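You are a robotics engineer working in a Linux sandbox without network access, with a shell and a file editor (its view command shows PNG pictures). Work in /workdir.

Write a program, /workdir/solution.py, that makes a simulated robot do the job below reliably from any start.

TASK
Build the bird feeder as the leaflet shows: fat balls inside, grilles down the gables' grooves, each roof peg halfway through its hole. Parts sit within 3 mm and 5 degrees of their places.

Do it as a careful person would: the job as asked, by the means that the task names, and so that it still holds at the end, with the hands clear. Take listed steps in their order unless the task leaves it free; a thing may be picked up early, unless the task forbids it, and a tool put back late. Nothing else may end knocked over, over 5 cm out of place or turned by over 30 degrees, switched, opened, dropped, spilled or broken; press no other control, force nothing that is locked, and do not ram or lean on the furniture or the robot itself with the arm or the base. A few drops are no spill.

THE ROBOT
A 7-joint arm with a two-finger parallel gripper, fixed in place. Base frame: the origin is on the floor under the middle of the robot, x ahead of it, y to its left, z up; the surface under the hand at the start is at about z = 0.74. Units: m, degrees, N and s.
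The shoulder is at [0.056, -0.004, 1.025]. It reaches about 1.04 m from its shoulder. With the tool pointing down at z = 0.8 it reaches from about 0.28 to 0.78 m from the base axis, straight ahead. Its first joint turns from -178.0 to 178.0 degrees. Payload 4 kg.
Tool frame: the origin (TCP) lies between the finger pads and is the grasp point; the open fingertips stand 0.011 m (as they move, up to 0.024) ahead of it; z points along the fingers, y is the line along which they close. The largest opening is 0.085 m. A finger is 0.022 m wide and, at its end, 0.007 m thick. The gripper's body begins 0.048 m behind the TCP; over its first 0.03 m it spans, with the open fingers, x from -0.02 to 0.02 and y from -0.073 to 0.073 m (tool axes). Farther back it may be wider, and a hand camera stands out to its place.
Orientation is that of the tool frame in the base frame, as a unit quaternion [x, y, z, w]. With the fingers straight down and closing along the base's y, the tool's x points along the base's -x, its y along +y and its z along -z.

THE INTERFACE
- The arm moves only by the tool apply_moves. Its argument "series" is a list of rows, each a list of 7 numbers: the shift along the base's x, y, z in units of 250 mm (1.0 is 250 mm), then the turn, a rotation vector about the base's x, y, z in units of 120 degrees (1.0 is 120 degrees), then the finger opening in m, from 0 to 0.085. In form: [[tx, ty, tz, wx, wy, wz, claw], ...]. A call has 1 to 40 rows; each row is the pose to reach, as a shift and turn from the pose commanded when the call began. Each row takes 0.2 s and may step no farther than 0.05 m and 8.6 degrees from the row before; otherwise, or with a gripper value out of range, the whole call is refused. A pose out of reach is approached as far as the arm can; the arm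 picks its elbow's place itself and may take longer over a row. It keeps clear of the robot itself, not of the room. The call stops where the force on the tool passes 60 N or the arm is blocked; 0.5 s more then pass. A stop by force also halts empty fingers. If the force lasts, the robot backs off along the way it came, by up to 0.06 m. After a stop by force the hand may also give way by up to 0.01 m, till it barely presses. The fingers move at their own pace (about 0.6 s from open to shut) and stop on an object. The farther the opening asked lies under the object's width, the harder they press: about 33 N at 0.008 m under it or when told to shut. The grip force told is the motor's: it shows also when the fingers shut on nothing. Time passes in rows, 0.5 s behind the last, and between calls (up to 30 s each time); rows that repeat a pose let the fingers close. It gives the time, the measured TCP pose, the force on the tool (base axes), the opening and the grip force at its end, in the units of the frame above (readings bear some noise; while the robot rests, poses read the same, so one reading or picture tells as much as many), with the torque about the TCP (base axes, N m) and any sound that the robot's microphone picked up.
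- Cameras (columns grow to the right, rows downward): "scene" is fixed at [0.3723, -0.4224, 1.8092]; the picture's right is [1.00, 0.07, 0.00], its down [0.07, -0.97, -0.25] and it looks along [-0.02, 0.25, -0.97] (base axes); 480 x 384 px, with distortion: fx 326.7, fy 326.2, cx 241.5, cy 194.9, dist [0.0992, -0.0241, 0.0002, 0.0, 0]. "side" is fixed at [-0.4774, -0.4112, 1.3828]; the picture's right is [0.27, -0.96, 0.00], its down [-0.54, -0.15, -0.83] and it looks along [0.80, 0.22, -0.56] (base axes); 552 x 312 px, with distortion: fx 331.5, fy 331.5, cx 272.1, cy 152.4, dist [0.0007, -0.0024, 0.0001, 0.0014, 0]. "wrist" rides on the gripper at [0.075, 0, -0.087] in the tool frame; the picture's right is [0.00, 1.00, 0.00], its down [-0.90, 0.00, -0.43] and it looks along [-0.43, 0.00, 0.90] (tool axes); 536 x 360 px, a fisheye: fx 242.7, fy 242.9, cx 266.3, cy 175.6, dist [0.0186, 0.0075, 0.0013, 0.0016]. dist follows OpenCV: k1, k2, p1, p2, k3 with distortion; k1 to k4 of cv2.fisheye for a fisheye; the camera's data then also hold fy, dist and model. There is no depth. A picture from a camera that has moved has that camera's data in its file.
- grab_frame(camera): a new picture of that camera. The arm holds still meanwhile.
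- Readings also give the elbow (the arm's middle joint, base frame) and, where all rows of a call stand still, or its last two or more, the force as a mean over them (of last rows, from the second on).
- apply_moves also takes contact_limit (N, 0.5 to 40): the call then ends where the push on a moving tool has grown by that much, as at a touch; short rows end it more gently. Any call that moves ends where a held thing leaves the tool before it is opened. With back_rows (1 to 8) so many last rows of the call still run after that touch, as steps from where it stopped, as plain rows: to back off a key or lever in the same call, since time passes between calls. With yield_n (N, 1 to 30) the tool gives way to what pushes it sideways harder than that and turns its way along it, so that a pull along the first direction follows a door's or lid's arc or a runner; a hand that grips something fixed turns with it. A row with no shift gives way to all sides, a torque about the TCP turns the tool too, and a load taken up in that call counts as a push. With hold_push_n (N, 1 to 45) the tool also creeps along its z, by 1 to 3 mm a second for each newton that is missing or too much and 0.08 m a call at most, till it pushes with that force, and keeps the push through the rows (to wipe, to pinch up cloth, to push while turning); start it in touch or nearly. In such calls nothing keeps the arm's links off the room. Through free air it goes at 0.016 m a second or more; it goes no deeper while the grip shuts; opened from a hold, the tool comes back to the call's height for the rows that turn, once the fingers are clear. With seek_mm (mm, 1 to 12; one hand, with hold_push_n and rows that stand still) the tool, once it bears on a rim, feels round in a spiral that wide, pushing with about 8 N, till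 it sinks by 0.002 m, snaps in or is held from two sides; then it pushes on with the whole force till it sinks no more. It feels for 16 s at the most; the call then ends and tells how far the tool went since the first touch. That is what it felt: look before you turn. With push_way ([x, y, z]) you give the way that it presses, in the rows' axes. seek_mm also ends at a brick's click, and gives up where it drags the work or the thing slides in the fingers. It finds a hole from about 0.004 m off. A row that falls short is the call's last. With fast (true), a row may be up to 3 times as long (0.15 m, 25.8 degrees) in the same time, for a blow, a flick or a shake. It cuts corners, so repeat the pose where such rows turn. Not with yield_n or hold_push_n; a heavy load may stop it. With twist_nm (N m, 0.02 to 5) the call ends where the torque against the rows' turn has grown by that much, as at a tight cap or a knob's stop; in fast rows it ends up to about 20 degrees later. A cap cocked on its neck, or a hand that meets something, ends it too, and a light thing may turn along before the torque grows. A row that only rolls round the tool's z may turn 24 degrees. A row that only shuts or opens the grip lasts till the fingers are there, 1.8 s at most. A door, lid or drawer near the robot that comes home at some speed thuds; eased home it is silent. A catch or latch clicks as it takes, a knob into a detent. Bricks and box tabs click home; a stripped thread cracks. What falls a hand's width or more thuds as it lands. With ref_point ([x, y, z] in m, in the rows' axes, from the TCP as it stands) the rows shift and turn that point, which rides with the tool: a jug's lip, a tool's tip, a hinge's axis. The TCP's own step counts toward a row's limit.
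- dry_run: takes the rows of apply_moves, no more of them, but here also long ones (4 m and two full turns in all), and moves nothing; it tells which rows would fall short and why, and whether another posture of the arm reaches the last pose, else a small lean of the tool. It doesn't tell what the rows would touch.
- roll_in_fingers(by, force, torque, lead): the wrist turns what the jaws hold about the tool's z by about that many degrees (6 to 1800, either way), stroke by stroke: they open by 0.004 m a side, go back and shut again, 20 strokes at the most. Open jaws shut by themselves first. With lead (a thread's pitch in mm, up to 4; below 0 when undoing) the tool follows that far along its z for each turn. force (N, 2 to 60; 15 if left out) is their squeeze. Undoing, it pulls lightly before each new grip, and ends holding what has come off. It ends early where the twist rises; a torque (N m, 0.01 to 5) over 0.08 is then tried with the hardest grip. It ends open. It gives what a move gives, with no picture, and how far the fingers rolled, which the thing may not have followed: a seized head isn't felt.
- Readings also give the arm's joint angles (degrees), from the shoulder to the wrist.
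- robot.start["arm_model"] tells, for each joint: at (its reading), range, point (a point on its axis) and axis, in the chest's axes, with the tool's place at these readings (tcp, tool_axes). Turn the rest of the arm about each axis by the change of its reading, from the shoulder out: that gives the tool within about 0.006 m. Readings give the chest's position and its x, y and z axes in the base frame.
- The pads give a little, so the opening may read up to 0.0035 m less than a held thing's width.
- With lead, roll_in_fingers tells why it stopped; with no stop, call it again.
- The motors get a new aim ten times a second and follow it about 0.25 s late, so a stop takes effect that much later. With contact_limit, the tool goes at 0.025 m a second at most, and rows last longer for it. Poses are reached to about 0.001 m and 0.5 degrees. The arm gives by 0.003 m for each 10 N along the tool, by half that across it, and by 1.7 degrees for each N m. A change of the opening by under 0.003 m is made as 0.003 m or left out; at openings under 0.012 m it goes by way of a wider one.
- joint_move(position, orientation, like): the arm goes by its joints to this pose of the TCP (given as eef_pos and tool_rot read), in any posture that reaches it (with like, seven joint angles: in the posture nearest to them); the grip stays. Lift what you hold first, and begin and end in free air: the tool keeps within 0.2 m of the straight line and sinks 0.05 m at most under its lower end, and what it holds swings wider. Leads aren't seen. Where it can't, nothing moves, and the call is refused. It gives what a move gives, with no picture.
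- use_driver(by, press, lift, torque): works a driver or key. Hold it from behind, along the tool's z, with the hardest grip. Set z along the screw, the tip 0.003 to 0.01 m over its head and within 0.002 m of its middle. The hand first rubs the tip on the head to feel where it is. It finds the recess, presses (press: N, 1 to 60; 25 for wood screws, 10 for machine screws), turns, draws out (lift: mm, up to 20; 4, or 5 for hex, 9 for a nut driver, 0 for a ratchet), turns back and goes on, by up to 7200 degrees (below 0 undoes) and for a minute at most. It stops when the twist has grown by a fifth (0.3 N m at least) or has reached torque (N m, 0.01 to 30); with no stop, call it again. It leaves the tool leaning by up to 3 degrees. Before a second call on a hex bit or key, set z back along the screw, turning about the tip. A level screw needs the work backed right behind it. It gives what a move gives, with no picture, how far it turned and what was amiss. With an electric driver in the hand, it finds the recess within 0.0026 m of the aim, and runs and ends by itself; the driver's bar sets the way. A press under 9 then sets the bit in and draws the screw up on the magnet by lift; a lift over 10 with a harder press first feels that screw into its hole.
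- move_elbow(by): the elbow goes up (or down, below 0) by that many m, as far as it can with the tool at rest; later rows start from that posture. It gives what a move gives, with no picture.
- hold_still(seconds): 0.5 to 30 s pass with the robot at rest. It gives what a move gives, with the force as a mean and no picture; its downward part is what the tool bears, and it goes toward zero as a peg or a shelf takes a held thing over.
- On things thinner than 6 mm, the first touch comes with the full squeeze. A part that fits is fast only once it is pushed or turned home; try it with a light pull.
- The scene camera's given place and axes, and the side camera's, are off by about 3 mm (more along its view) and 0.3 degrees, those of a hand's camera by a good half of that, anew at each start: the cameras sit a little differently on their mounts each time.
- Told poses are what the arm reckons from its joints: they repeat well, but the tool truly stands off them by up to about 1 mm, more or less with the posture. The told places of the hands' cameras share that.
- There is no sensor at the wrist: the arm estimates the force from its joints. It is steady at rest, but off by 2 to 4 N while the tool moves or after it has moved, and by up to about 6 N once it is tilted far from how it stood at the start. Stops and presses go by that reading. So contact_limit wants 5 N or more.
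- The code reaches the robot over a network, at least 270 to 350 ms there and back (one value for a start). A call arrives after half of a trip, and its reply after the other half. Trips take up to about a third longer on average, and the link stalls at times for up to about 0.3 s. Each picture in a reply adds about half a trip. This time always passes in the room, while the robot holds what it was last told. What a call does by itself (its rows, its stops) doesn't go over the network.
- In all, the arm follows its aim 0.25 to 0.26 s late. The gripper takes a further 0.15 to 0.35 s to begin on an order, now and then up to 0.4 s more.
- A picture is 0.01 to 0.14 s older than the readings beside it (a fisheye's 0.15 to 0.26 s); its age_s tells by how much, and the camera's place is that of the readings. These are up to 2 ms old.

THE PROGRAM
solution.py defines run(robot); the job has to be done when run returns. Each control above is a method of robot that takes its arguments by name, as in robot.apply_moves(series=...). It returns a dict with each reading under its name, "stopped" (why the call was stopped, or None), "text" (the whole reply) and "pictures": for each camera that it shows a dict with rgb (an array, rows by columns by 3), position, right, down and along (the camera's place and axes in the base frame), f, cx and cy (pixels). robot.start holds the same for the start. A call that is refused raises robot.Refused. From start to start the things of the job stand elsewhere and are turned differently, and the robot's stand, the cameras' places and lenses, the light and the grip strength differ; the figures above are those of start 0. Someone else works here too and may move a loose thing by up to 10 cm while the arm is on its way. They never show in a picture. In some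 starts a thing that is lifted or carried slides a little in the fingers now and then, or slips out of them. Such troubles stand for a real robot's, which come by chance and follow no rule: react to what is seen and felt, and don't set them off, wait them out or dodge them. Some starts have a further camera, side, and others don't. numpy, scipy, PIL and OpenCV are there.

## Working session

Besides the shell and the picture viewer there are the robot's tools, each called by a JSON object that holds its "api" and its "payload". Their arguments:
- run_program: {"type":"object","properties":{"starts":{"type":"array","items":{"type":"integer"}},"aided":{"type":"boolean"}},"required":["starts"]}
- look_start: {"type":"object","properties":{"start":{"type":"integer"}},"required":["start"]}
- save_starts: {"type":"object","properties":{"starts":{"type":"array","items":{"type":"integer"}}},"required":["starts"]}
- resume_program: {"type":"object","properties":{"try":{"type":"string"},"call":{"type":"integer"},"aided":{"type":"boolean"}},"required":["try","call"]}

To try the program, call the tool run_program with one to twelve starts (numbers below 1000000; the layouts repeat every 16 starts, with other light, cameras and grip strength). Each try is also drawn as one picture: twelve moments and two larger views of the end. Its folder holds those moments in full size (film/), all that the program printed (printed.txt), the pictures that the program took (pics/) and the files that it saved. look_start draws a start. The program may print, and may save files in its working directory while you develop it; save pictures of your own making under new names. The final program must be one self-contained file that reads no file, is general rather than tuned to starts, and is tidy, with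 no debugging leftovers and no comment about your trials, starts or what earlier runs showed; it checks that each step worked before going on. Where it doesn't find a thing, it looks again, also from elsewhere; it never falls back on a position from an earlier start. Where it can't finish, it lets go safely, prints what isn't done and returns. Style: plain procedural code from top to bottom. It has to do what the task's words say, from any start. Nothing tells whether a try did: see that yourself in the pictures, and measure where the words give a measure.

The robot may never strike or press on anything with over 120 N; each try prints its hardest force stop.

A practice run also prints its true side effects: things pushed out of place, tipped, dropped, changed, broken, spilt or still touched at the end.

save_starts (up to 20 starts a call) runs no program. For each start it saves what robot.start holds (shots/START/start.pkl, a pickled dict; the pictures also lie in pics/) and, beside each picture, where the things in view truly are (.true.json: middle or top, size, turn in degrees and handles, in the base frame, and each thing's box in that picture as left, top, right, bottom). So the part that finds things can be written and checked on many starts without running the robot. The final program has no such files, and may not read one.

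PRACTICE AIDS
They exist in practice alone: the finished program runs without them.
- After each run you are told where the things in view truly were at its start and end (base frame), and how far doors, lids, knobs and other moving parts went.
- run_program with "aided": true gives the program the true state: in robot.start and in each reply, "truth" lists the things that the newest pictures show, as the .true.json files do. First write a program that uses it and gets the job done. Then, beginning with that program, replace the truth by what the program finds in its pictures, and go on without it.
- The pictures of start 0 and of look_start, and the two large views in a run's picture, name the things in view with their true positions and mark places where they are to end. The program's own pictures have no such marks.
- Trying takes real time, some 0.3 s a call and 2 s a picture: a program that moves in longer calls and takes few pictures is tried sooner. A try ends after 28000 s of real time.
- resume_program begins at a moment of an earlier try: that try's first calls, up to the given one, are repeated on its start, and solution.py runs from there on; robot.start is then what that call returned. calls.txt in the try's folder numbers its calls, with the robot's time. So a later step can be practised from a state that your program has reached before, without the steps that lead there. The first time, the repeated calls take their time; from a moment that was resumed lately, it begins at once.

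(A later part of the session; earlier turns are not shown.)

```bash
cd /workdir && cat src/c_sight.py
```

```text
# ---------------------------------------------------------------- pictures

MOUNT = shift(75, 0, -87.35) @ turn(y=-25.5) @ turn(z=90)


def make_view(picture, opening):
    base = shift(*1000 * np.array(picture["position"]))
    base[:3, :3] = Rotation.from_matrix(np.c_[picture["right"], picture["down"], picture["along"]]).as_matrix()
    rgb = cv2.GaussianBlur(picture["rgb"].astype(np.float32), (0, 0), 0.7)
    return Record(base=base, lens=picture, rgb=rgb, opening=opening, on_wrist=picture["model"] == "fisheye", maps={})


def camera_of(view):
    return inv(S.bench) @ view.base @ (S.mount_error if view.on_wrist else np.eye(4))


def tool_of(view):
    return inv(S.bench) @ view.base @ inv(MOUNT)


def project(view, points):
    """Pixels of points, and which of them lie in the picture."""
    x, y, z = apply(inv(camera_of(view)), points).T
    lens, k = view.lens, view.lens["dist"]
    radius = np.hypot(x, y) + 1e-9
    angle = np.minimum(np.arctan2(radius, z), 1.4)
    if view.on_wrist:
        scale = angle * np.polyval([k[3], k[2], k[1], k[0], 1], angle ** 2) / radius
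    else:
        scale = np.tan(angle) * np.polyval([k[4], k[1], k[0], 1], np.tan(angle) ** 2) / radius
    pixels = np.c_[lens["f"] * x * scale + lens["cx"], lens["fy"] * y * scale + lens["cy"]]
    height, width = view.rgb.shape[:2]
    inside = (pixels > 3).all(axis=1) & (pixels < (width - 4, height - 4)).all(axis=1)
    return pixels, inside & (angle < (1.03 if view.on_wrist else 0.8))


def sample(image, pixels):
    pixels = pixels.astype(np.float32)
    return cv2.remap(image, pixels[..., 0], pixels[..., 1], cv2.INTER_LINEAR)


def moved_planes(T, planes):
    return [p @ inv(T) for p in planes]


def hand_planes(view):
    if not view.on_wrist:
        return []
    if "hand" not in view.maps:
        view.maps["hand"] = [planes_of(points) for points in finger_solids(view.opening) + PALM[:1]]
    return moved_planes(tool_of(view), view.maps["hand"])


def hidden(points, eye, blockers, grow):
    """Which points a convex blocker, grown by so many mm, hides from the eye."""
    if not blockers or not len(points):
        return np.zeros(len(points), bool)
    planes, starts = np.vstack(blockers), np.cumsum([0] + [len(p) for p in blockers[:-1]])
    rate = (points - eye) @ planes[:, :3].T + 1e-9
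    crossing = (grow - planes[:, :3] @ eye - planes[:, 3]) / rate
    enter = np.maximum.reduceat(np.where(rate < 0, crossing, 0), starts, axis=1)
    leave = np.minimum.reduceat(np.where(rate > 0, crossing, 1), starts, axis=1)
    return (np.maximum(enter, 0) < np.minimum(leave, 1)).any(axis=1)


def ramp(value, low, high):
    return np.clip((value - low) / (high - low), 0, 1)


def colour_map(view, colour):
    """How well each pixel fits a colour, from 0 to 1, with the board's grey as white."""
    if colour not in view.maps:
        red, green, blue = np.log(cv2.GaussianBlur(view.rgb, (0, 0), 0.6) / S.white + 0.03).transpose(2, 0, 1)
        warm, sallow = red - green, 2 * green - red - blue
        view.maps[colour] = {
            "green": lambda: ramp(warm - 0.1 * ramp(green, -1.0, -1.6), -0.08, -0.22),
            "red": lambda: ramp(sallow, -0.25, -0.55),
            "yellow": lambda: ramp(sallow, 0.22, 0.55) * ramp(warm, -0.08, 0.0),
            "nutty": lambda: ramp(warm, 0.25, 0.38) * ramp(abs(sallow), 0.4, 0.22),
            "dark": lambda: ramp(green, -0.5, -0.9) * ramp(abs(sallow), 0.6, 0.35),
            "orange": lambda: ramp(warm, 0.2, 0.32) * ramp(abs(sallow), 0.35, 0.22),
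            "pale": lambda: (ramp(sallow, 0.03, 0.09) * ramp(sallow, 0.45, 0.3) * ramp(warm, 0.02, 0.08)
                             * ramp(warm, 0.38, 0.28) * ramp(green, -1.6, -1.1)),
            "grey": lambda: ramp(np.hypot(warm, green - blue), 0.35, 0.15),
            "mesh": lambda: cv2.GaussianBlur(ramp(abs(green - cv2.GaussianBlur(green, (0, 0), 2.5)), 0.01, 0.06)
                                             * cv2.erode(colour_map(view, "grey"), np.ones((5, 5))), (0, 0), 1.5),
        }[colour]().astype(np.float32)
    return view.maps[colour]


def visible_edges(kind, T, view, others):
    """Edge samples that a view shows of a part at T, in the part's frame, and which are on its outline."""
    eye = camera_of(view)[:3, 3]
    own_eye, edges = apply(inv(T), eye), kind.shape.edges
    sight = (own_eye - edges[:, :3]) / norm(own_eye - edges[:, :3], axis=1)[:, None]
    one, two = (sight * edges[:, 6:9]).sum(axis=1), (sight * edges[:, 9:12]).sum(axis=1)
    bend = (edges[:, 6:9] * edges[:, 9:12]).sum(axis=1)
    outline = one * two < 0
    crease = (np.minimum(one, two) > 0.08) & ((bend < 0.87) | (bend > 0.99999))
    keep = (outline | crease) & (abs((sight * edges[:, 3:6]).sum(axis=1)) < 0.995)
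    edges, outline = edges[keep], outline[keep]
    points = apply(T, edges[:, :3])
    keep = project(view, points)[1] & ~hidden(edges[:, :3], own_eye, kind.shape.planes, -0.3)
    keep &= ~hidden(points, eye, hand_planes(view), 0.8) & ~hidden(points, eye, others, -0.5)
    return edges[keep], outline[keep]


def match_edges(kind, T, view, edges, outline, width):
    """For each sample: its place, its pixels per mm across the edge, the offset seen and the trust in it."""
    points, R = apply(T, edges[:, :3]), T[:3, :3]
    pixels = project(view, points)[0]
    slopes = np.stack([project(view, points + 0.1 * axis)[0] - pixels for axis in np.eye(3)], axis=2) / 0.1
    along = np.einsum("nij,nj->ni", slopes, edges[:, 3:6] @ R.T)
    along /= norm(along, axis=1)[:, None] + 1e-9
    across = np.c_[along[:, 1], -along[:, 0]]
    gain = np.einsum("nij,ni->nj", slopes, across)
    outward = np.where((gain * ((edges[:, 6:9] + edges[:, 9:12]) @ R.T)).sum(axis=1) < 0, -1, 1)[:, None]
    across, gain = across * outward, gain * outward
    steps = np.arange(-2 * width - 3, 2 * width + 3.1, 0.5)
    strip = pixels[:, None] + steps[None, :, None] * across[:, None]
    profile = sum(sample(view.rgb, strip + k * along[:, None]) for k in (-1.5, 0, 1.5)) / 3
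    tint = sample(colour_map(view, kind.colour), strip)
    deeper = sample(colour_map(view, kind.colour), strip[:, :-8] - 2 * across[:, None])
    contrast = norm(profile[:, 2:] - profile[:, :-2], axis=2)[:, 2:-2] / S.white.mean()
    before, here, after = contrast[:, :-2], contrast[:, 1:-1], contrast[:, 2:]
    peak = (here > before) & (here >= after)
    offset = steps[4:-4] + peak * 0.25 * (before - after) / np.minimum(before - 2 * here + after, -1e-9)
    inner, outer = np.maximum(tint[:, :-8], deeper), tint[:, 8:]
    fitting = np.where(outline[:, None] & (kind.colour != "grey"), inner * (1 - 0.6 * outer), np.maximum(inner, outer))
    trust = peak * here ** 2 / (here ** 2 + 0.04 ** 2) * (0.1 + 0.9 * fitting) * np.exp(-(offset / width) ** 2 / 4)
    best = (trust * np.sqrt(here) * np.exp(-(offset / width) ** 2 / 4)).argmax(axis=1)
    index = np.arange(len(best))
    return points, gain, offset[index, best], trust[index, best]


def fit(kind, T, views, spread, frame=None, others=(), widths=(5, 3.5, 2.5, 1.7, 1.2, 0.9, 0.9)):
    """Moves a part's pose until its edges lie on those in the views.

    spread is how far it may be off along and about the axes of frame. Gives the pose and the share of edges seen."""
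    frame = shift(*T[:3, 3]) if frame is None else frame
    total, support, shown = np.zeros(6), 0.0, []
    for step, width in enumerate(widths):
        if step % 3 == 0:
            shown = [(view, *visible_edges(kind, T, view, list(others))) for view in views]
        matches = [match_edges(kind, T, *entry, width) for entry in shown if len(entry[1])]
        if sum(len(m[0]) for m in matches) < 6:
            return T, 0.0
        points, gain, offset, trust = (np.concatenate(column) for column in zip(*matches))
        gain = gain @ frame[:3, :3]
        rows = np.c_[gain, np.radians(np.cross(apply(inv(frame), points), gain))]
        weight = trust * min(1.0, 100 / len(trust)) / max(1.0, width / 2) ** 2
        stiffness = 1 / np.square(spread)
        change = np.linalg.solve((rows.T * weight) @ rows + np.diag(stiffness),
                                 (rows.T * weight) @ offset - stiffness * total)
        total += change
        T = frame @ shift(*change[:3]) @ turn(*change[3:]) @ inv(frame) @ T
        support = trust.sum() / (len(trust) + 5)
    return T, support


def calibrate(kind, T, views):
    """Fits the floor's pose and the wrist camera's true seat together; each view may be a little off by itself."""
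    total, stiffness = np.zeros(12), 1 / np.square([9, 9, 9, 0.1, 0.1, 3, 1.5, 1.5, 2, 0.2, 0.2, 0.2])
    scatter = np.diag(1 / np.square([0.3, 0.3, 0.3, 0.06, 0.06, 0.06]))
    for width in (4, 3, 2, 1.5, 1, 1, 0.8, 0.8):
        normal, pull = np.diag(stiffness), -stiffness * total
        for view in views:
            edges, outline = visible_edges(kind, T, view, [])
            if len(edges) < 30:
                continue
            points, gain, offset, trust = match_edges(kind, T, view, edges, outline, width)
            camera = camera_of(view)
            turned = gain @ camera[:3, :3]
            rows = np.c_[gain, np.radians(np.cross(points - T[:3, 3], gain)),
                         -turned, -np.radians(np.cross(apply(inv(camera), points), turned))]
            square, side = (rows.T * trust) @ rows, (rows.T * trust) @ offset
            slack = square[:, 6:] @ inv(square[6:, 6:] + scatter)
            normal, pull = normal + square - slack @ square[6:], pull + side - slack @ side[6:]
        change = np.linalg.solve(normal, pull)
        total += change
        T = nudge(T, change[:6])
        S.mount_error = S.mount_error @ shift(*change[6:9]) @ turn(*change[9:])
    return T


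def without(view, image, solids):
    """A copy of an image with the solids' pixels set to 0."""
    image = image.copy()
    for points in solids:
        pixels, inside = project(view, (points[:, None] + points[::1 + len(points) // 16]).reshape(-1, 3) / 2)
        if inside.any():
            cv2.fillConvexPoly(image, cv2.convexHull(pixels.round().astype(np.int32)), 0)
    return image


def clear_of_hand(view):
    """1 where a picture shows the room, 0 where it shows the gripper."""
    if "clear" not in view.maps:
        hand = placed(tool_of(view), finger_solids(view.opening) + PALM[:1]) if view.on_wrist else []
        view.maps["clear"] = without(view, np.ones(view.rgb.shape[:2], np.float32), hand)
    return view.maps["clear"]


def from_above(views, images, xs, ys, z):
    """The mean of the views' images over a level grid, and how many views see each cell."""
    gx, gy = np.meshgrid(xs, ys)
    total, count = 0.0, 0.0
    for view, image in zip(views, images):
        pixels, inside = project(view, np.c_[gx.ravel(), gy.ravel(), np.full(gx.size, z)])
        pixels = pixels.reshape(*gx.shape, 2)
        weight = inside.reshape(gx.shape) * sample(clear_of_hand(view), pixels)
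        total, count = total + weight * sample(image, pixels), count + weight
    return (total / (count + 1e-6)).astype(np.float32), count


def floor_guesses(views):
    """Likely poses of the wooden floor on its grey board, seen in the base frame, the best first."""
    xs, ys = np.arange(-300, 1100, 5.0), np.arange(-900, 900, 5.0)
    u, v = np.meshgrid(np.arange(-300, 301, 5), np.arange(-300, 301, 5))
    tones = [np.log((view.rgb[..., 1] + 8) / (view.rgb[..., 2] + 8)) for view in views]
    tone, count = from_above(views, [np.clip(t - np.median(t), -0.4, 0.4) for t in tones], xs, ys, -8)
    guesses = []
    for yaw in range(0, 180, 3):
        x, y = apply(turn(z=-yaw), np.c_[u.ravel(), v.ravel(), np.zeros(u.size)]).T[:2].reshape(2, *u.shape)
        wood = (abs(x) < 156) & (abs(y) < 76)
        rim = (abs(x) < 200) & (abs(y) < 120) & ((abs(x) > 168) | (abs(y) > 88))
        score = cv2.filter2D(tone, -1, (wood / wood.sum() - rim / rim.sum()).astype(np.float32)) * (count > 0.5)
        row, column = np.unravel_index(score.argmax(), score.shape)
        away = bearing((xs[column], ys[row])) - 90
        guesses.append((score.max(), shift(xs[column], ys[row]) @ turn(z=away + wrap(2 * (yaw - away)) / 2)))
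    return [T for _, T in sorted(guesses, key=lambda guess: -guess[0])]


def board_white(view, floor):
    """The board's colour, read along the floor's near side."""
    points = [(x, y, BOARD) for x in range(-190, 150, 6) for y in range(-125, -94, 6)]
    pixels, inside = project(view, apply(floor, points))
    inside &= sample(clear_of_hand(view), pixels[None])[0] > 0.5
    return np.median(sample(view.rgb, pixels[None])[0][inside], axis=0) if inside.sum() > 40 else None


def probes(kind, R):
    """Points just inside and just beside the outline that a part turned by R shows from above, with their weights."""
    corners = apply(R, kind.shape.points)
    low, high = corners.min(axis=0), corners.max(axis=0)
    points = np.random.default_rng(0).uniform(low - (12, 12, 0), high + (12, 12, 0), (30000, 3))
    depth = np.max([depth_in(planes, points) for planes in moved_planes(R, kind.shape.planes)], axis=0)
    outline = ConvexHull(corners[:, :2]).equations
    beyond = (points[:, :2] @ outline[:, :2].T + outline[:, 2]).max(axis=1)
    inside = points[(depth > 1) & (beyond > -12)][:60]
    beside = points[(beyond > 4) & (depth > -12) & (points[:, 2] > low[2] + min(0.5 * (high[2] - low[2]), 70) - 20)][:60]
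    weights = np.r_[np.full(len(inside), 1 / len(inside)), np.full(len(beside), -0.8 / len(beside))]
    return np.vstack([inside, beside]), weights


def likely_places(kind, views, known, fallen):
    """Resting poses at which the views show the part's colour inside it and not around it, the best first."""
    cell, pad = 4, 44
    xs, ys = np.arange(-440.0, kind.reach, cell), np.arange(-290.0, 270 if fallen else 150, cell)
    levels = sorted({TABLE, BOARD, 0, *kind.levels}) if fallen else kind.levels
    colour = "mesh" if kind.colour == "grey" else kind.colour
    images = [without(view, colour_map(view, colour), known) for view in views]
    layers, poses = {}, []
    best, choice = np.zeros((len(ys), len(xs)), np.float32), np.zeros((len(ys), len(xs)), int)
    for rest in kind.rests + kind.falls * fallen:
        points, weights = probes(kind, rest)
        lowest, reach = apply(rest, kind.shape.points)[:, 2].min(), norm(points[:, :2], axis=1).max()
        yaws = np.arange(0, kind.period, max(3, 360 / reach)) if rest[2, 2] == 1 else np.arange(0, 360, max(6, 360 / reach))
        for yaw, level in product(yaws, levels):
            poses.append(shift(z=level - lowest) @ turn(z=yaw) @ rest)
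            score = np.zeros_like(best)
            cells = np.round(apply(poses[-1] @ inv(rest), points) / cell).astype(int)
            for (i, j, k), weight in zip(cells, weights.astype(np.float32)):
                if k not in layers:
                    mean, count = from_above(views, images, xs, ys, k * cell)
                    layers[k] = np.pad(mean * count / (count + 0.5), pad + 2)
                score += weight * layers[k][pad + 2 + j:, pad + 2 + i:][:len(ys), :len(xs)]
            choice[score > best] = len(poses) - 1
            best = np.maximum(best, score)
    places = []
    while len(places) < 7 and best.max() > 0.08:
        row, column = np.unravel_index(best.argmax(), best.shape)
        places.append((best.max(), shift(xs[column], ys[row]) @ poses[choice[row, column]]))
        cv2.circle(best, (int(column), int(row)), 6, 0, -1)
    return places


def clutter(views, points):
    """How far all views show outlines at some points, from 0 to 1: a sign that an unknown thing stands there."""
    seen = []
    for view in views:
        if "busy" not in view.maps:
            tone = cv2.GaussianBlur(np.log(view.rgb + 10), (0, 0), 1.0)
            slope = norm(np.dstack([cv2.Sobel(tone, -1, 1, 0), cv2.Sobel(tone, -1, 0, 1)]), axis=2) / 8
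            view.maps["busy"] = cv2.GaussianBlur(cv2.dilate(ramp(slope, 0.06, 0.16), np.ones((9, 9))), (0, 0), 4)
        seen.append(sample(view.maps["busy"], project(view, points)[0][None])[0])
    return np.min(seen, axis=0).mean()


def cup_agreement(kind, T, views, others):
    """How well the views show a cup's colour on its wall and bottom, and its seeds in its mouth."""
    disc = np.vstack([ring((0, 0, 0), r, count=r) for r in (5, 11)])
    wall = np.vstack([ring((0, 0, z), 20, count=14) for z in (-9, 0, 9)])
    points = apply(T, np.vstack([disc + 12 * Z, disc - 15 * Z, wall]))
    normals = np.vstack([0 * disc + Z, 0 * disc - Z, wall * (0.05, 0.05, 0)]) @ T[:3, :3].T
    mouth, total, weight = np.arange(len(points)) < len(disc), 0.0, 0.1
    for view in views:
        eye, (pixels, inside) = camera_of(view)[:3, 3], project(view, points)
        square = ramp(((eye - points) * normals).sum(axis=1) / norm(eye - points, axis=1), 0.25, 1)
        square *= inside & ~hidden(points, eye, hand_planes(view) + list(others), 0)
        seen = [sample(colour_map(view, colour), pixels[None])[0] for colour in (kind.filling, kind.colour)]
        total, weight = total + square @ np.where(mouth, *seen), weight + square.sum()
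    return total / weight


def rail_agreement(T, views, others):
    """How clearly the views show a grille's top rail to end at both its ends and not before: its bars look like posts."""
    xs, scores = np.arange(-86, 87, 2), []
    for view in views:
        eye = camera_of(view)[:3, 3]
        side = apply(inv(T), eye)[1] / norm(eye - T[:3, 3])
        points = apply(T, xs[:, None] * X + ((0, 2 * np.sign(side), 36) if abs(side) > 0.25 else (0, 0, 40)))
        pixels, shown = project(view, points)
        shown &= ~hidden(points, eye, hand_planes(view) + list(others), 0)
        colours = np.log(sample(view.rgb, pixels[None])[0] + 10)
        jump = norm(colours[2:] - colours[:-2], axis=1) * shown[2:] * shown[:-2]
        jump = jump / (jump + 0.1)
        scores.append(jump[0] + jump[-1] - jump[2:9].max() - jump[-9:-2].max())
    return ramp(np.mean(scores), -1, 0.4)


def grooves_forward(T, views, others):
    """A gable's pose, turned so that +x is the face on which the views show grooves."""
    evidence = 0.0
    for (sign, pose), view in product(((1, T), (-1, T @ turn(z=180))), views):
        edges, outline = visible_edges(GABLE, pose, view, others)
        sight = (inv(pose) @ camera_of(view))[:3, 3] - edges[:, :3]
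        grooves = (edges[:, 6] + edges[:, 9] > 1.99) & (edges[:, 2] < 100) & (sight[:, 0] > 0.28 * norm(sight, axis=1))
        if grooves.any():
            evidence += sign * (match_edges(GABLE, pose, view, edges[grooves], outline[grooves], 1.2)[3] - 0.38).sum()
    note('grooves', np.round(evidence, 2))
    return T if evidence > -2 else T @ turn(z=180)


def best_fit(kind, T, views, others, slack, frame=None, tries=8, twins=()):
    """The best of many fits begun around T. slack is how far it may be off, in the axes of frame or its own."""
    random, best = np.random.default_rng(1), (T, -1.0)
    for round_ in range(2):
        centre = best[0]
        own = centre if frame is None else frame
        steps = [np.zeros(6)] + list(random.normal(size=(tries - 1, 6)) * slack / (1 + round_))
        starts = [own @ shift(*step[:3]) @ turn(*step[3:]) @ inv(own) @ centre for step in steps]
        for start in starts + [centre @ twin for twin in twins]:
            pose, support = fit(kind, start, views, np.add(slack, 0.02), start if frame is None else frame, others)
            support *= cup_agreement(kind, pose, views, others) if kind.filling else 1
            support *= rail_agreement(pose, views, others) if kind is GRILLE else 1
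            if support > best[1]:
                best = pose, support
    return best
```

```bash
cd /workdir && cat src/d_motion.py src/e_find.py
```

```text
# ---------------------------------------------------------------- moving the arm

SHOULDER, UPPER_ARM, FOREARM, WRIST = np.array([60.0, 0.0, 1025.0]), 420.8, 314.3, 309.5
FELL_SHORT = "the arm fell short"
ROOM = [box(-405, 900, -265, 400, -100, TABLE), box(-370, 370, -225, 115, TABLE, BOARD),
        np.vstack([rectangle(-190, 350, 122, 400, TABLE), rectangle(-190, 350, 270, 400, 235)]),
        apply(shift(-490) @ turn(z=13.9), box(-200, 0, -1100, 600, -100, 900))]


class Trouble(Exception):
    """A step didn't go as planned."""


def angles_of(T):
    """The heading, lean and roll of a tool pose; the heading runs through the turns that the wrist can make."""
    pointing = T[:3, 2]
    axis = np.cross(-Z, pointing)
    swing = axis / (norm(axis) + 1e-9) * np.degrees(np.arccos(np.clip(-pointing[2], -1, 1)))
    heading = bearing(-(turn(*-swing) @ T)[:3, 0])
    wrist = T[:3, 3] - WRIST * pointing
    inward = 270 + wrap(bearing(apply(inv(S.bench), SHOULDER) - wrist) - 270)
    roll, lean, _ = apply(turn(z=-heading), swing)
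    return np.array([inward + wrap(heading - inward), -lean, roll])


def posture(T):
    """The joint angles that reach a tool pose with the elbow up, or None if it's too near a limit."""
    B = S.bench @ T
    wrist = B[:3, 3] - WRIST * B[:3, 2] - SHOULDER
    span = norm(wrist)
    if not 250 < span < 716:
        return None
    elbow = np.degrees(np.arccos((span ** 2 - UPPER_ARM ** 2 - FOREARM ** 2) / (2 * UPPER_ARM * FOREARM)))
    shoulder = np.degrees(np.arccos(wrist[2] / span)
                          - np.arccos((UPPER_ARM ** 2 + span ** 2 - FOREARM ** 2) / (2 * UPPER_ARM * span)))
    hand = (turn(z=bearing(wrist)) @ turn(y=shoulder + elbow))[:3, :3].T @ B[:3, :3]
    twist, bend = bearing(hand[:, 2]), np.degrees(np.arccos(np.clip(hand[2, 2], -1, 1)))
    spin = wrap(180 - bearing((-hand[2, 0], hand[2, 1])))
    if not 12 < bend < 112 or abs(twist) > 85 or abs(spin) > 165:
        return None
    return [bearing(wrist), shoulder, 0.0, elbow, -twist, bend, spin]


def read(reply):
    base = shift(*1000 * np.array(reply["eef_pos"]))
    base[:3, :3] = Rotation.from_quat(reply["tool_rot"]).as_matrix()
    S.reply, S.tool, S.width = reply, inv(S.bench) @ base, 1000 * reply["width"]


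def pose_along(steps, T):
    """The pose on a chain of steps that lies nearest to T."""
    poses = [nudge(A, difference(A, B) * share) for A, B in zip(steps, steps[1:])
             for share in np.linspace(0, 1, 2 + int(8 * norm(difference(A, B))))]
    return min(poses, key=lambda P: norm(difference(P, T)))


def move(*targets, opening=None, pace=40.0, rest=0, give=8.0, **options):
    """Goes straight from pose to pose, so many mm a row. Gives None, or why it stopped short.

    S.aim follows the commanded pose; give is how far the arm may be pressed off it."""
    S.opening = S.opening if opening is None else float(np.clip(opening, 0, 85))
    steps = [S.aim]
    for target in targets or [S.aim]:
        start, way = steps[-1], difference(steps[-1], target)
        count = int(max(1, np.ceil(norm(way[:3]) / pace), np.ceil(norm(way[3:]) / min(8, pace / 4))))
        steps += [nudge(start, way * k / count) for k in range(1, count + 1)]
    steps += steps[-1:] * rest
    for first in range(0, len(steps) - 1, 20):
        chain = [S.aim] + steps[first + 1:first + 21]
        rows = [difference(S.bench @ S.aim, S.bench @ T) / (250, 250, 250, 120, 120, 120) for T in chain[1:]]
        read(S.robot.apply_moves(series=[row.tolist() + [S.opening / 1000] for row in rows], **options))
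        error = difference(chain[-1], S.tool)
        if S.reply["stopped"] and "contact_limit" in options and norm(S.reply["ft_force"]) < 45:
            S.aim = pose_along(chain, S.tool)
        elif S.reply["stopped"] or norm(error) > 8:
            note('   short', error, p6(chain[-1])[:3], angles_of(chain[-1]), S.reply['joint angles'], p6(S.tool)[:3], angles_of(S.tool), S.reply['text'][-260:].replace('\n', ' '))
            S.aim = S.tool
        else:
            if norm(error) > min(give, 4): note('   off aim', error, give)
            S.aim = chain[-1] if norm(error) < give else S.tool
            continue
        return S.reply["stopped"] or FELL_SHORT
    return None


def surroundings(without=()):
    """Everything on the bench that the hand must keep clear of."""
    solids = ROOM + S.racks + S.unexplored
    for part in S.parts:
        if part.pose is not None and part is not S.held and not any(part is other for other in without):
            solids = solids + placed(part.pose, part.kind.hulls)
    return obstacle_set(solids)


def carried_solids():
    return hand_solids(S.width) + (placed(S.grip, S.held.kind.hulls) if S.held else [])


def routes(A, B, obstacles):
    """Ways from A to B that keep their distance from everything, the lowest and shortest first."""
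    solids, start, end = carried_solids(), angles_of(A), angles_of(B)
    length = max(norm(B[:3, 3] - A[:3, 3]), 2.5 * norm(end - start), 1.0)
    first, last = (min(15.0, clearance(T, solids, obstacles) - 1.5) for T in (A, B))
    detours = product((0, 20, 45, 75, 110, 150, 200), (0, -50, -100, -160, 50), (0.35, 0.1, 0.0), (0, 1))
    detours = sorted(detours, key=lambda d: 1.5 * d[0] + abs(d[1]) - 20 * d[2] + 70 * d[3])
    for unchecked, (up, aside, slope, upright) in product((0, 0.25), detours):
        rise = np.array([0, aside, up])
        height = max(norm(rise), 2.5 * upright * norm([start[1:], end[1:]], axis=1).max())
        corners = np.array([(0, 0), (slope, 1), (1 - slope, 1), (1, 0)])
        stations = [(a + (b - a) * k / count, k == count) for a, b in zip(corners, corners[1:])
                    for count in [int(np.ceil(norm((b - a) * (length, height)) / 18))] for k in range(1, count + 1)]
        path = []
        for k, ((share, lift), corner) in enumerate(stations):
            angles = (start + share * (end - start)) * (1 - upright * lift * np.array([0, 1, 1]))
            T = shift(*A[:3, 3] + share * (B - A)[:3, 3] + lift * rise) @ facing(*angles)
            gap = clearance(T, solids, obstacles) if posture(T) or k < unchecked * len(stations) else -np.inf
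            if gap < min(15.0, min(first + share * length / 4, last + (1 - share) * length / 4) + lift * abs(aside) / 4):
                break
            path += [T] * int(corner or k % 2 or gap < 25) + [T] * int(corner and gap < 25)
        else:
            yield path


def risen(T, obstacles):
    """A pose itself or, if it reaches in among other things, the nearest free one straight above it."""
    solids = carried_solids()
    if clearance(T, solids, obstacles) > 0.5:
        return T
    return next((P for up in range(10, 140, 10) for P in [shift(z=up) @ T] if clearance(P, solids, obstacles) > 12), T)


def travel(target, opening=None):
    """Takes the hand and what it holds to a pose, clear of everything. Where the arm falls short, it goes another way."""
    obstacles = surroundings()
    for skipped in (0, 4, 14):
        A, B = risen(S.aim, obstacles), risen(target, obstacles)
        paths = list(islice(routes(A, B, obstacles), skipped + 1))
        if not paths:
            note('   no way', p6(A)[:3], angles_of(A), p6(B)[:3], angles_of(B), bool(posture(A)), bool(posture(B)), clearance(A, carried_solids(), obstacles), clearance(B, carried_solids(), obstacles))
            raise Trouble("no free way")
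        stopped = move(*[A, A] * (A is not S.aim), *paths[-1], *[B, target] * (B is not target), opening=opening, give=2.0)
        if stopped != FELL_SHORT:
            break
    if stopped:
        raise Trouble(stopped)


def look(camera="wrist"):
    return make_view(S.robot.grab_frame(camera=camera)["pictures"][camera], S.width)


def look_at(point, distance, heading=270, lean=0, roll=0, blockers=()):
    """A wrist picture of a point, from about so far beyond the fingers, as near that way as the arm can stand."""
    obstacles, solids = surroundings(), carried_solids()
    changes = product((0, 40, 90), (0, -25, 25, -50, 50), (0, -12, 12, -25, 25, -38, 38), (0, -12, 12, -25, 25))
    changes = sorted(changes, key=lambda c: norm(np.multiply(c, (0.4, 0.6, 1, 1))))
    poses = (T for screens, (farther, *change) in product((list(blockers), []), changes)
             for T in [shift(*point) @ facing(*np.add((heading, lean, roll), change)) @ shift(-35, 0, -distance - farther)]
             if posture(T) and not hidden(np.array([point]), (T @ MOUNT)[:3, 3], screens, 2)[0]
             and clearance(T, solids, obstacles) > 16)
    for T in islice(poses, 8):
        if any(routes(risen(S.aim, obstacles), T, obstacles)):
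            travel(T)
            return look()
    raise Trouble("no place to look from")


# ---------------------------------------------------------------- finding things

OVERVIEW = [((-60, -90, -10), 200, 180, 0), ((-280, -60, -10), 200, 180, 10), ((-270, -130, -10), 200, 270, -15),
            ((-250, -20, -10), 200, 300, -25), ((0, -170, -10), 170, 270, 0), ((300, -150, -10), 190, 270, 0),
            ((330, -60, -10), 190, 360, 0)]
FLOOR_VIEWS = [((60, 0, 0), 100, 360, 0), ((-40, 0, 0), 100, 360, 15), ((0, 0, 0), 90, 270, -25),
               ((-70, 0, 0), 90, 180, -5), ((50, 0, 0), 110, 180, 30)]
UNEXPLORED = [box(-400, -190, -260, 115, BOARD, 140), box(-400, 560, -260, 115, BOARD, 45)]
NARROW = (2.5, 1.7, 1.2, 0.9, 0.9)


def part_of(kind):
    return Record(kind=kind, pose=None, seat=None, home=None, slot=None, looks=0, last_seen=None, tried=[])


def blockers(part):
    """The planes of all that may hide a part."""
    planes = [planes_of(points) for points in S.racks]
    for other in S.parts:
        pose = S.tool @ S.grip if other is S.held else other.pose
        if other is not part and pose is not None:
            planes += moved_planes(pose, other.kind.hull_planes)
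    return planes


def plainest(kind, T):
    """The same pose of a round part, without any turn about its own round axis."""
    if not kind.round_about:
        return T
    x, z = T[:3, 0] if kind.round_about == "x" else X, T[:3, 2] if kind.round_about == "z" else Z
    y = np.cross(z, x) / norm(np.cross(z, x))
    plain = T.copy()
    plain[:3, :3] = np.c_[x, y, np.cross(x, y)] if kind.round_about == "x" else np.c_[np.cross(y, z), y, z]
    return plain


def settled(kind, T):
    """The nearest pose in which a part rests level on one of its supports."""
    steepest = abs(T[2, :3]).argmax()
    T = nudge(T, np.r_[0, 0, 0, np.degrees(np.cross(T[:3, steepest] * np.sign(T[2, steepest]), Z))])
    return shift(z=min(np.subtract(kind.levels, apply(T, kind.shape.points)[:, 2].min()), key=abs)) @ T


def middle_of(part):
    return apply(part.pose, part.kind.shape.points.mean(axis=0))


def slack_of(kind, T):
    """How far a first guess of a pose may be off."""
    return kind.slack if abs(T[2, 2]) > 0.998 or "z" in kind.round_about else (6, 6, 6, 7, 7, 7)


def identify(kind, views, fallen=False):
    """Gives a pose to as many missing parts of a kind as the views show."""
    for part in [part for part in S.parts if part.kind is kind and part.pose is None]:
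        others = [other for other in S.parts if other.pose is not None and other is not S.held]
        alike = [points for other in others if other.kind.colour == kind.colour and kind is not GABLE
                 for points in placed(other.pose, other.kind.hulls)]
        taken = [p for other in others for p in moved_planes(other.pose, other.kind.hull_planes)]
        found = []
        for score, guess in likely_places(kind, views, alike, fallen):
            near = sorted([view for view in views if project(view, guess[None, :3, 3])[1][0]],
                          key=lambda view: norm(camera_of(view)[:3, 3] - guess[:3, 3]))[:4]
            pose, support = best_fit(kind, guess, near, blockers(part), slack_of(kind, guess), tries=6, twins=kind.twins)
            points = apply(pose, kind.shape.points)
            core = 0.5 * (points + points.mean(axis=0))
            overlap = max([(depth_in(planes, core) > -4).mean() for planes in taken], default=0)
            note('   candidate', kind.name, p6(pose), round(score, 2), round(support, 2), round(overlap, 2))
            if support > 0.36 and overlap < 0.2 and points[:, 2].min() > TABLE - 8:
                found.append((support * np.sqrt(score), plainest(kind, pose)))
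        if not found:
            return
        part.pose = max(found, key=lambda entry: entry[0])[1]
        note('found', kind.name, p6(part.pose), off(kind, part.pose))


def set_bench(T):
    """Moves the bench frame to the level pose nearest to T."""
    level = shift(*T[:2, 3]) @ turn(z=bearing(T[:3, 0]))
    S.bench, S.aim, S.tool = S.bench @ level, inv(level) @ S.aim, inv(level) @ S.tool


def find_floor():
    """Takes the hand over the feeder's floor and puts the bench frame there."""
    views = [make_view(picture, S.width) for picture in S.robot.start["pictures"].values()]
    for attempt in range(4):
        set_bench(floor_guesses(views)[0] if attempt == 0 else inv(S.bench) @ shift(z=776) @ floor_guesses(views)[0])
        over = shift(0, -120, 250) @ facing(270)
        lifted = shift(z=max(0, 250 - S.aim[2, 3])) @ S.aim
        if posture(over) and not move(lifted, shift(*over[:3, 3] - lifted[:3, 3]) @ lifted):
            goal = S.bench @ over
            read(S.robot.joint_move(position=(goal[:3, 3] / 1000).tolist(), like=[float(q) for q in posture(over)],
                                    orientation=Rotation.from_matrix(goal[:3, :3]).as_quat().tolist()))
            S.aim = over
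            view = look()
            S.white = board_white(view, np.eye(4))
            if S.white is not None:
                pose, support = fit(FLOOR, np.eye(4), [view], (15, 15, 4, 0.1, 0.1, 4),
                                    widths=(12, 9, 7, 5, 3.5, 2.5, 1.7, 1.2, 0.9))
                note('floor', p6(pose), support)
                if support > 0.5:
                    set_bench(pose)
                    return view
        S.bench, S.aim = shift(z=776), inv(shift(z=776)) @ S.bench @ S.aim
        move(shift(y=(120, -240, 120, 0)[attempt], z=40) @ S.aim)
        views = [look(), look("scene")]
    raise Trouble("the feeder's floor wasn't found")


def survey():
    """Looks over the whole bench, learns how the wrist camera sits and finds the parts."""
    views = [find_floor()] + [look_at(*entry) for entry in OVERVIEW + FLOOR_VIEWS]
    S.floor.pose = S.floor_measured = calibrate(FLOOR, np.eye(4), views)
    note('calibrated', p6(S.floor.pose), p6(S.mount_error))
    for kind in (ROOF, GABLE, GRILLE, PERCH, BALL, PEG, SEED_CUP, NUT_CUP):
        identify(kind, views[:1 + len(OVERVIEW)])
        if missing(kind):
            search(kind)
        for part in S.parts:
            if part.kind is kind and kind.rack and part.pose is not None:
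                part.slot = settled(kind, part.pose)
                S.racks += placed(part.slot, kind.rack)
    S.unexplored = []


def missing(kind):
    return sum(part.kind is kind and part.pose is None for part in S.parts)


def search(kind, near=None):
    """Looks for missing parts of a kind: first round a place, if one is given, then over the whole bench."""
    before = missing(kind)
    rounds = [[((near[0], near[1], -10), 190, heading, 0) for heading in (180, 270, 360)]] if near is not None else []
    rounds += [OVERVIEW, [((x, y, -10), 190, heading, lean) for x, y, heading, lean in (
        (330, 20, 180, 0), (400, -150, 300, 0), (100, -180, 200, 0), (0, 60, 270, 0), (-150, -190, 340, 0),
        (-330, -180, 200, 0), (-340, 40, 270, -10), (-340, 40, 180, 0))]]
    for places in rounds:
        identify(kind, [look_at(*entry) for entry in places], fallen=True)
        if missing(kind) < before:
            return


def locate(part, expected=None):
    """Measures a part from two sides. It counts as level, or as expected, unless it clearly isn't."""
    kind, others = part.kind, blockers(part)
    sides = np.add(kind.sides, ((0, 0), (20, 0), (-20, 8))[part.looks % 3])
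    sides, part.looks = sorted(sides, key=lambda side: abs(side[0] - angles_of(S.aim)[0])), part.looks + 1
    distance = 60 + 0.4 * np.ptp(kind.shape.points, axis=0).max()
    views = [look_at(middle_of(part), distance, *side, blockers=others) for side in sides]
    slack, twins = (slack_of(kind, part.pose), kind.twins) if expected is None else (np.minimum(kind.slack, 2.5), ())
    pose = best_fit(kind, part.pose, views, others, slack, twins=twins)[0]
    pose, support = fit(kind, pose, views, np.add(slack, 0.02), pose, others, NARROW)
    expected = settled(kind, plainest(kind, pose)) if expected is None else expected
    plain, nearly = fit(kind, expected, views, (1.5, 1.5, 1, 0.05, 0.05, 1), None, others, NARROW)
    note('   loose', p6(pose), round(support, 2), 'plain', round(nearly, 2))
    if nearly > 0.88 * support:
        pose, support = plain, nearly
    latest = fit(kind, pose, views[-1:], (1, 1, 1, 0.3, 0.3, 0.3), None, others, NARROW)[1]
    note('located', kind.name, p6(pose), round(support, 2), round(latest, 2), off(kind, pose))
    if support < 0.38 or latest < 0.25:
        lose(part, part.pose)
    part.pose = grooves_forward(pose, views, others) if kind is GABLE else plainest(kind, pose)
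    return views


def lose(part, near):
    part.pose, part.seat, part.last_seen = None, None, near[:3, 3]
    raise Trouble(f"the {part.kind.name} isn't where it was")
```

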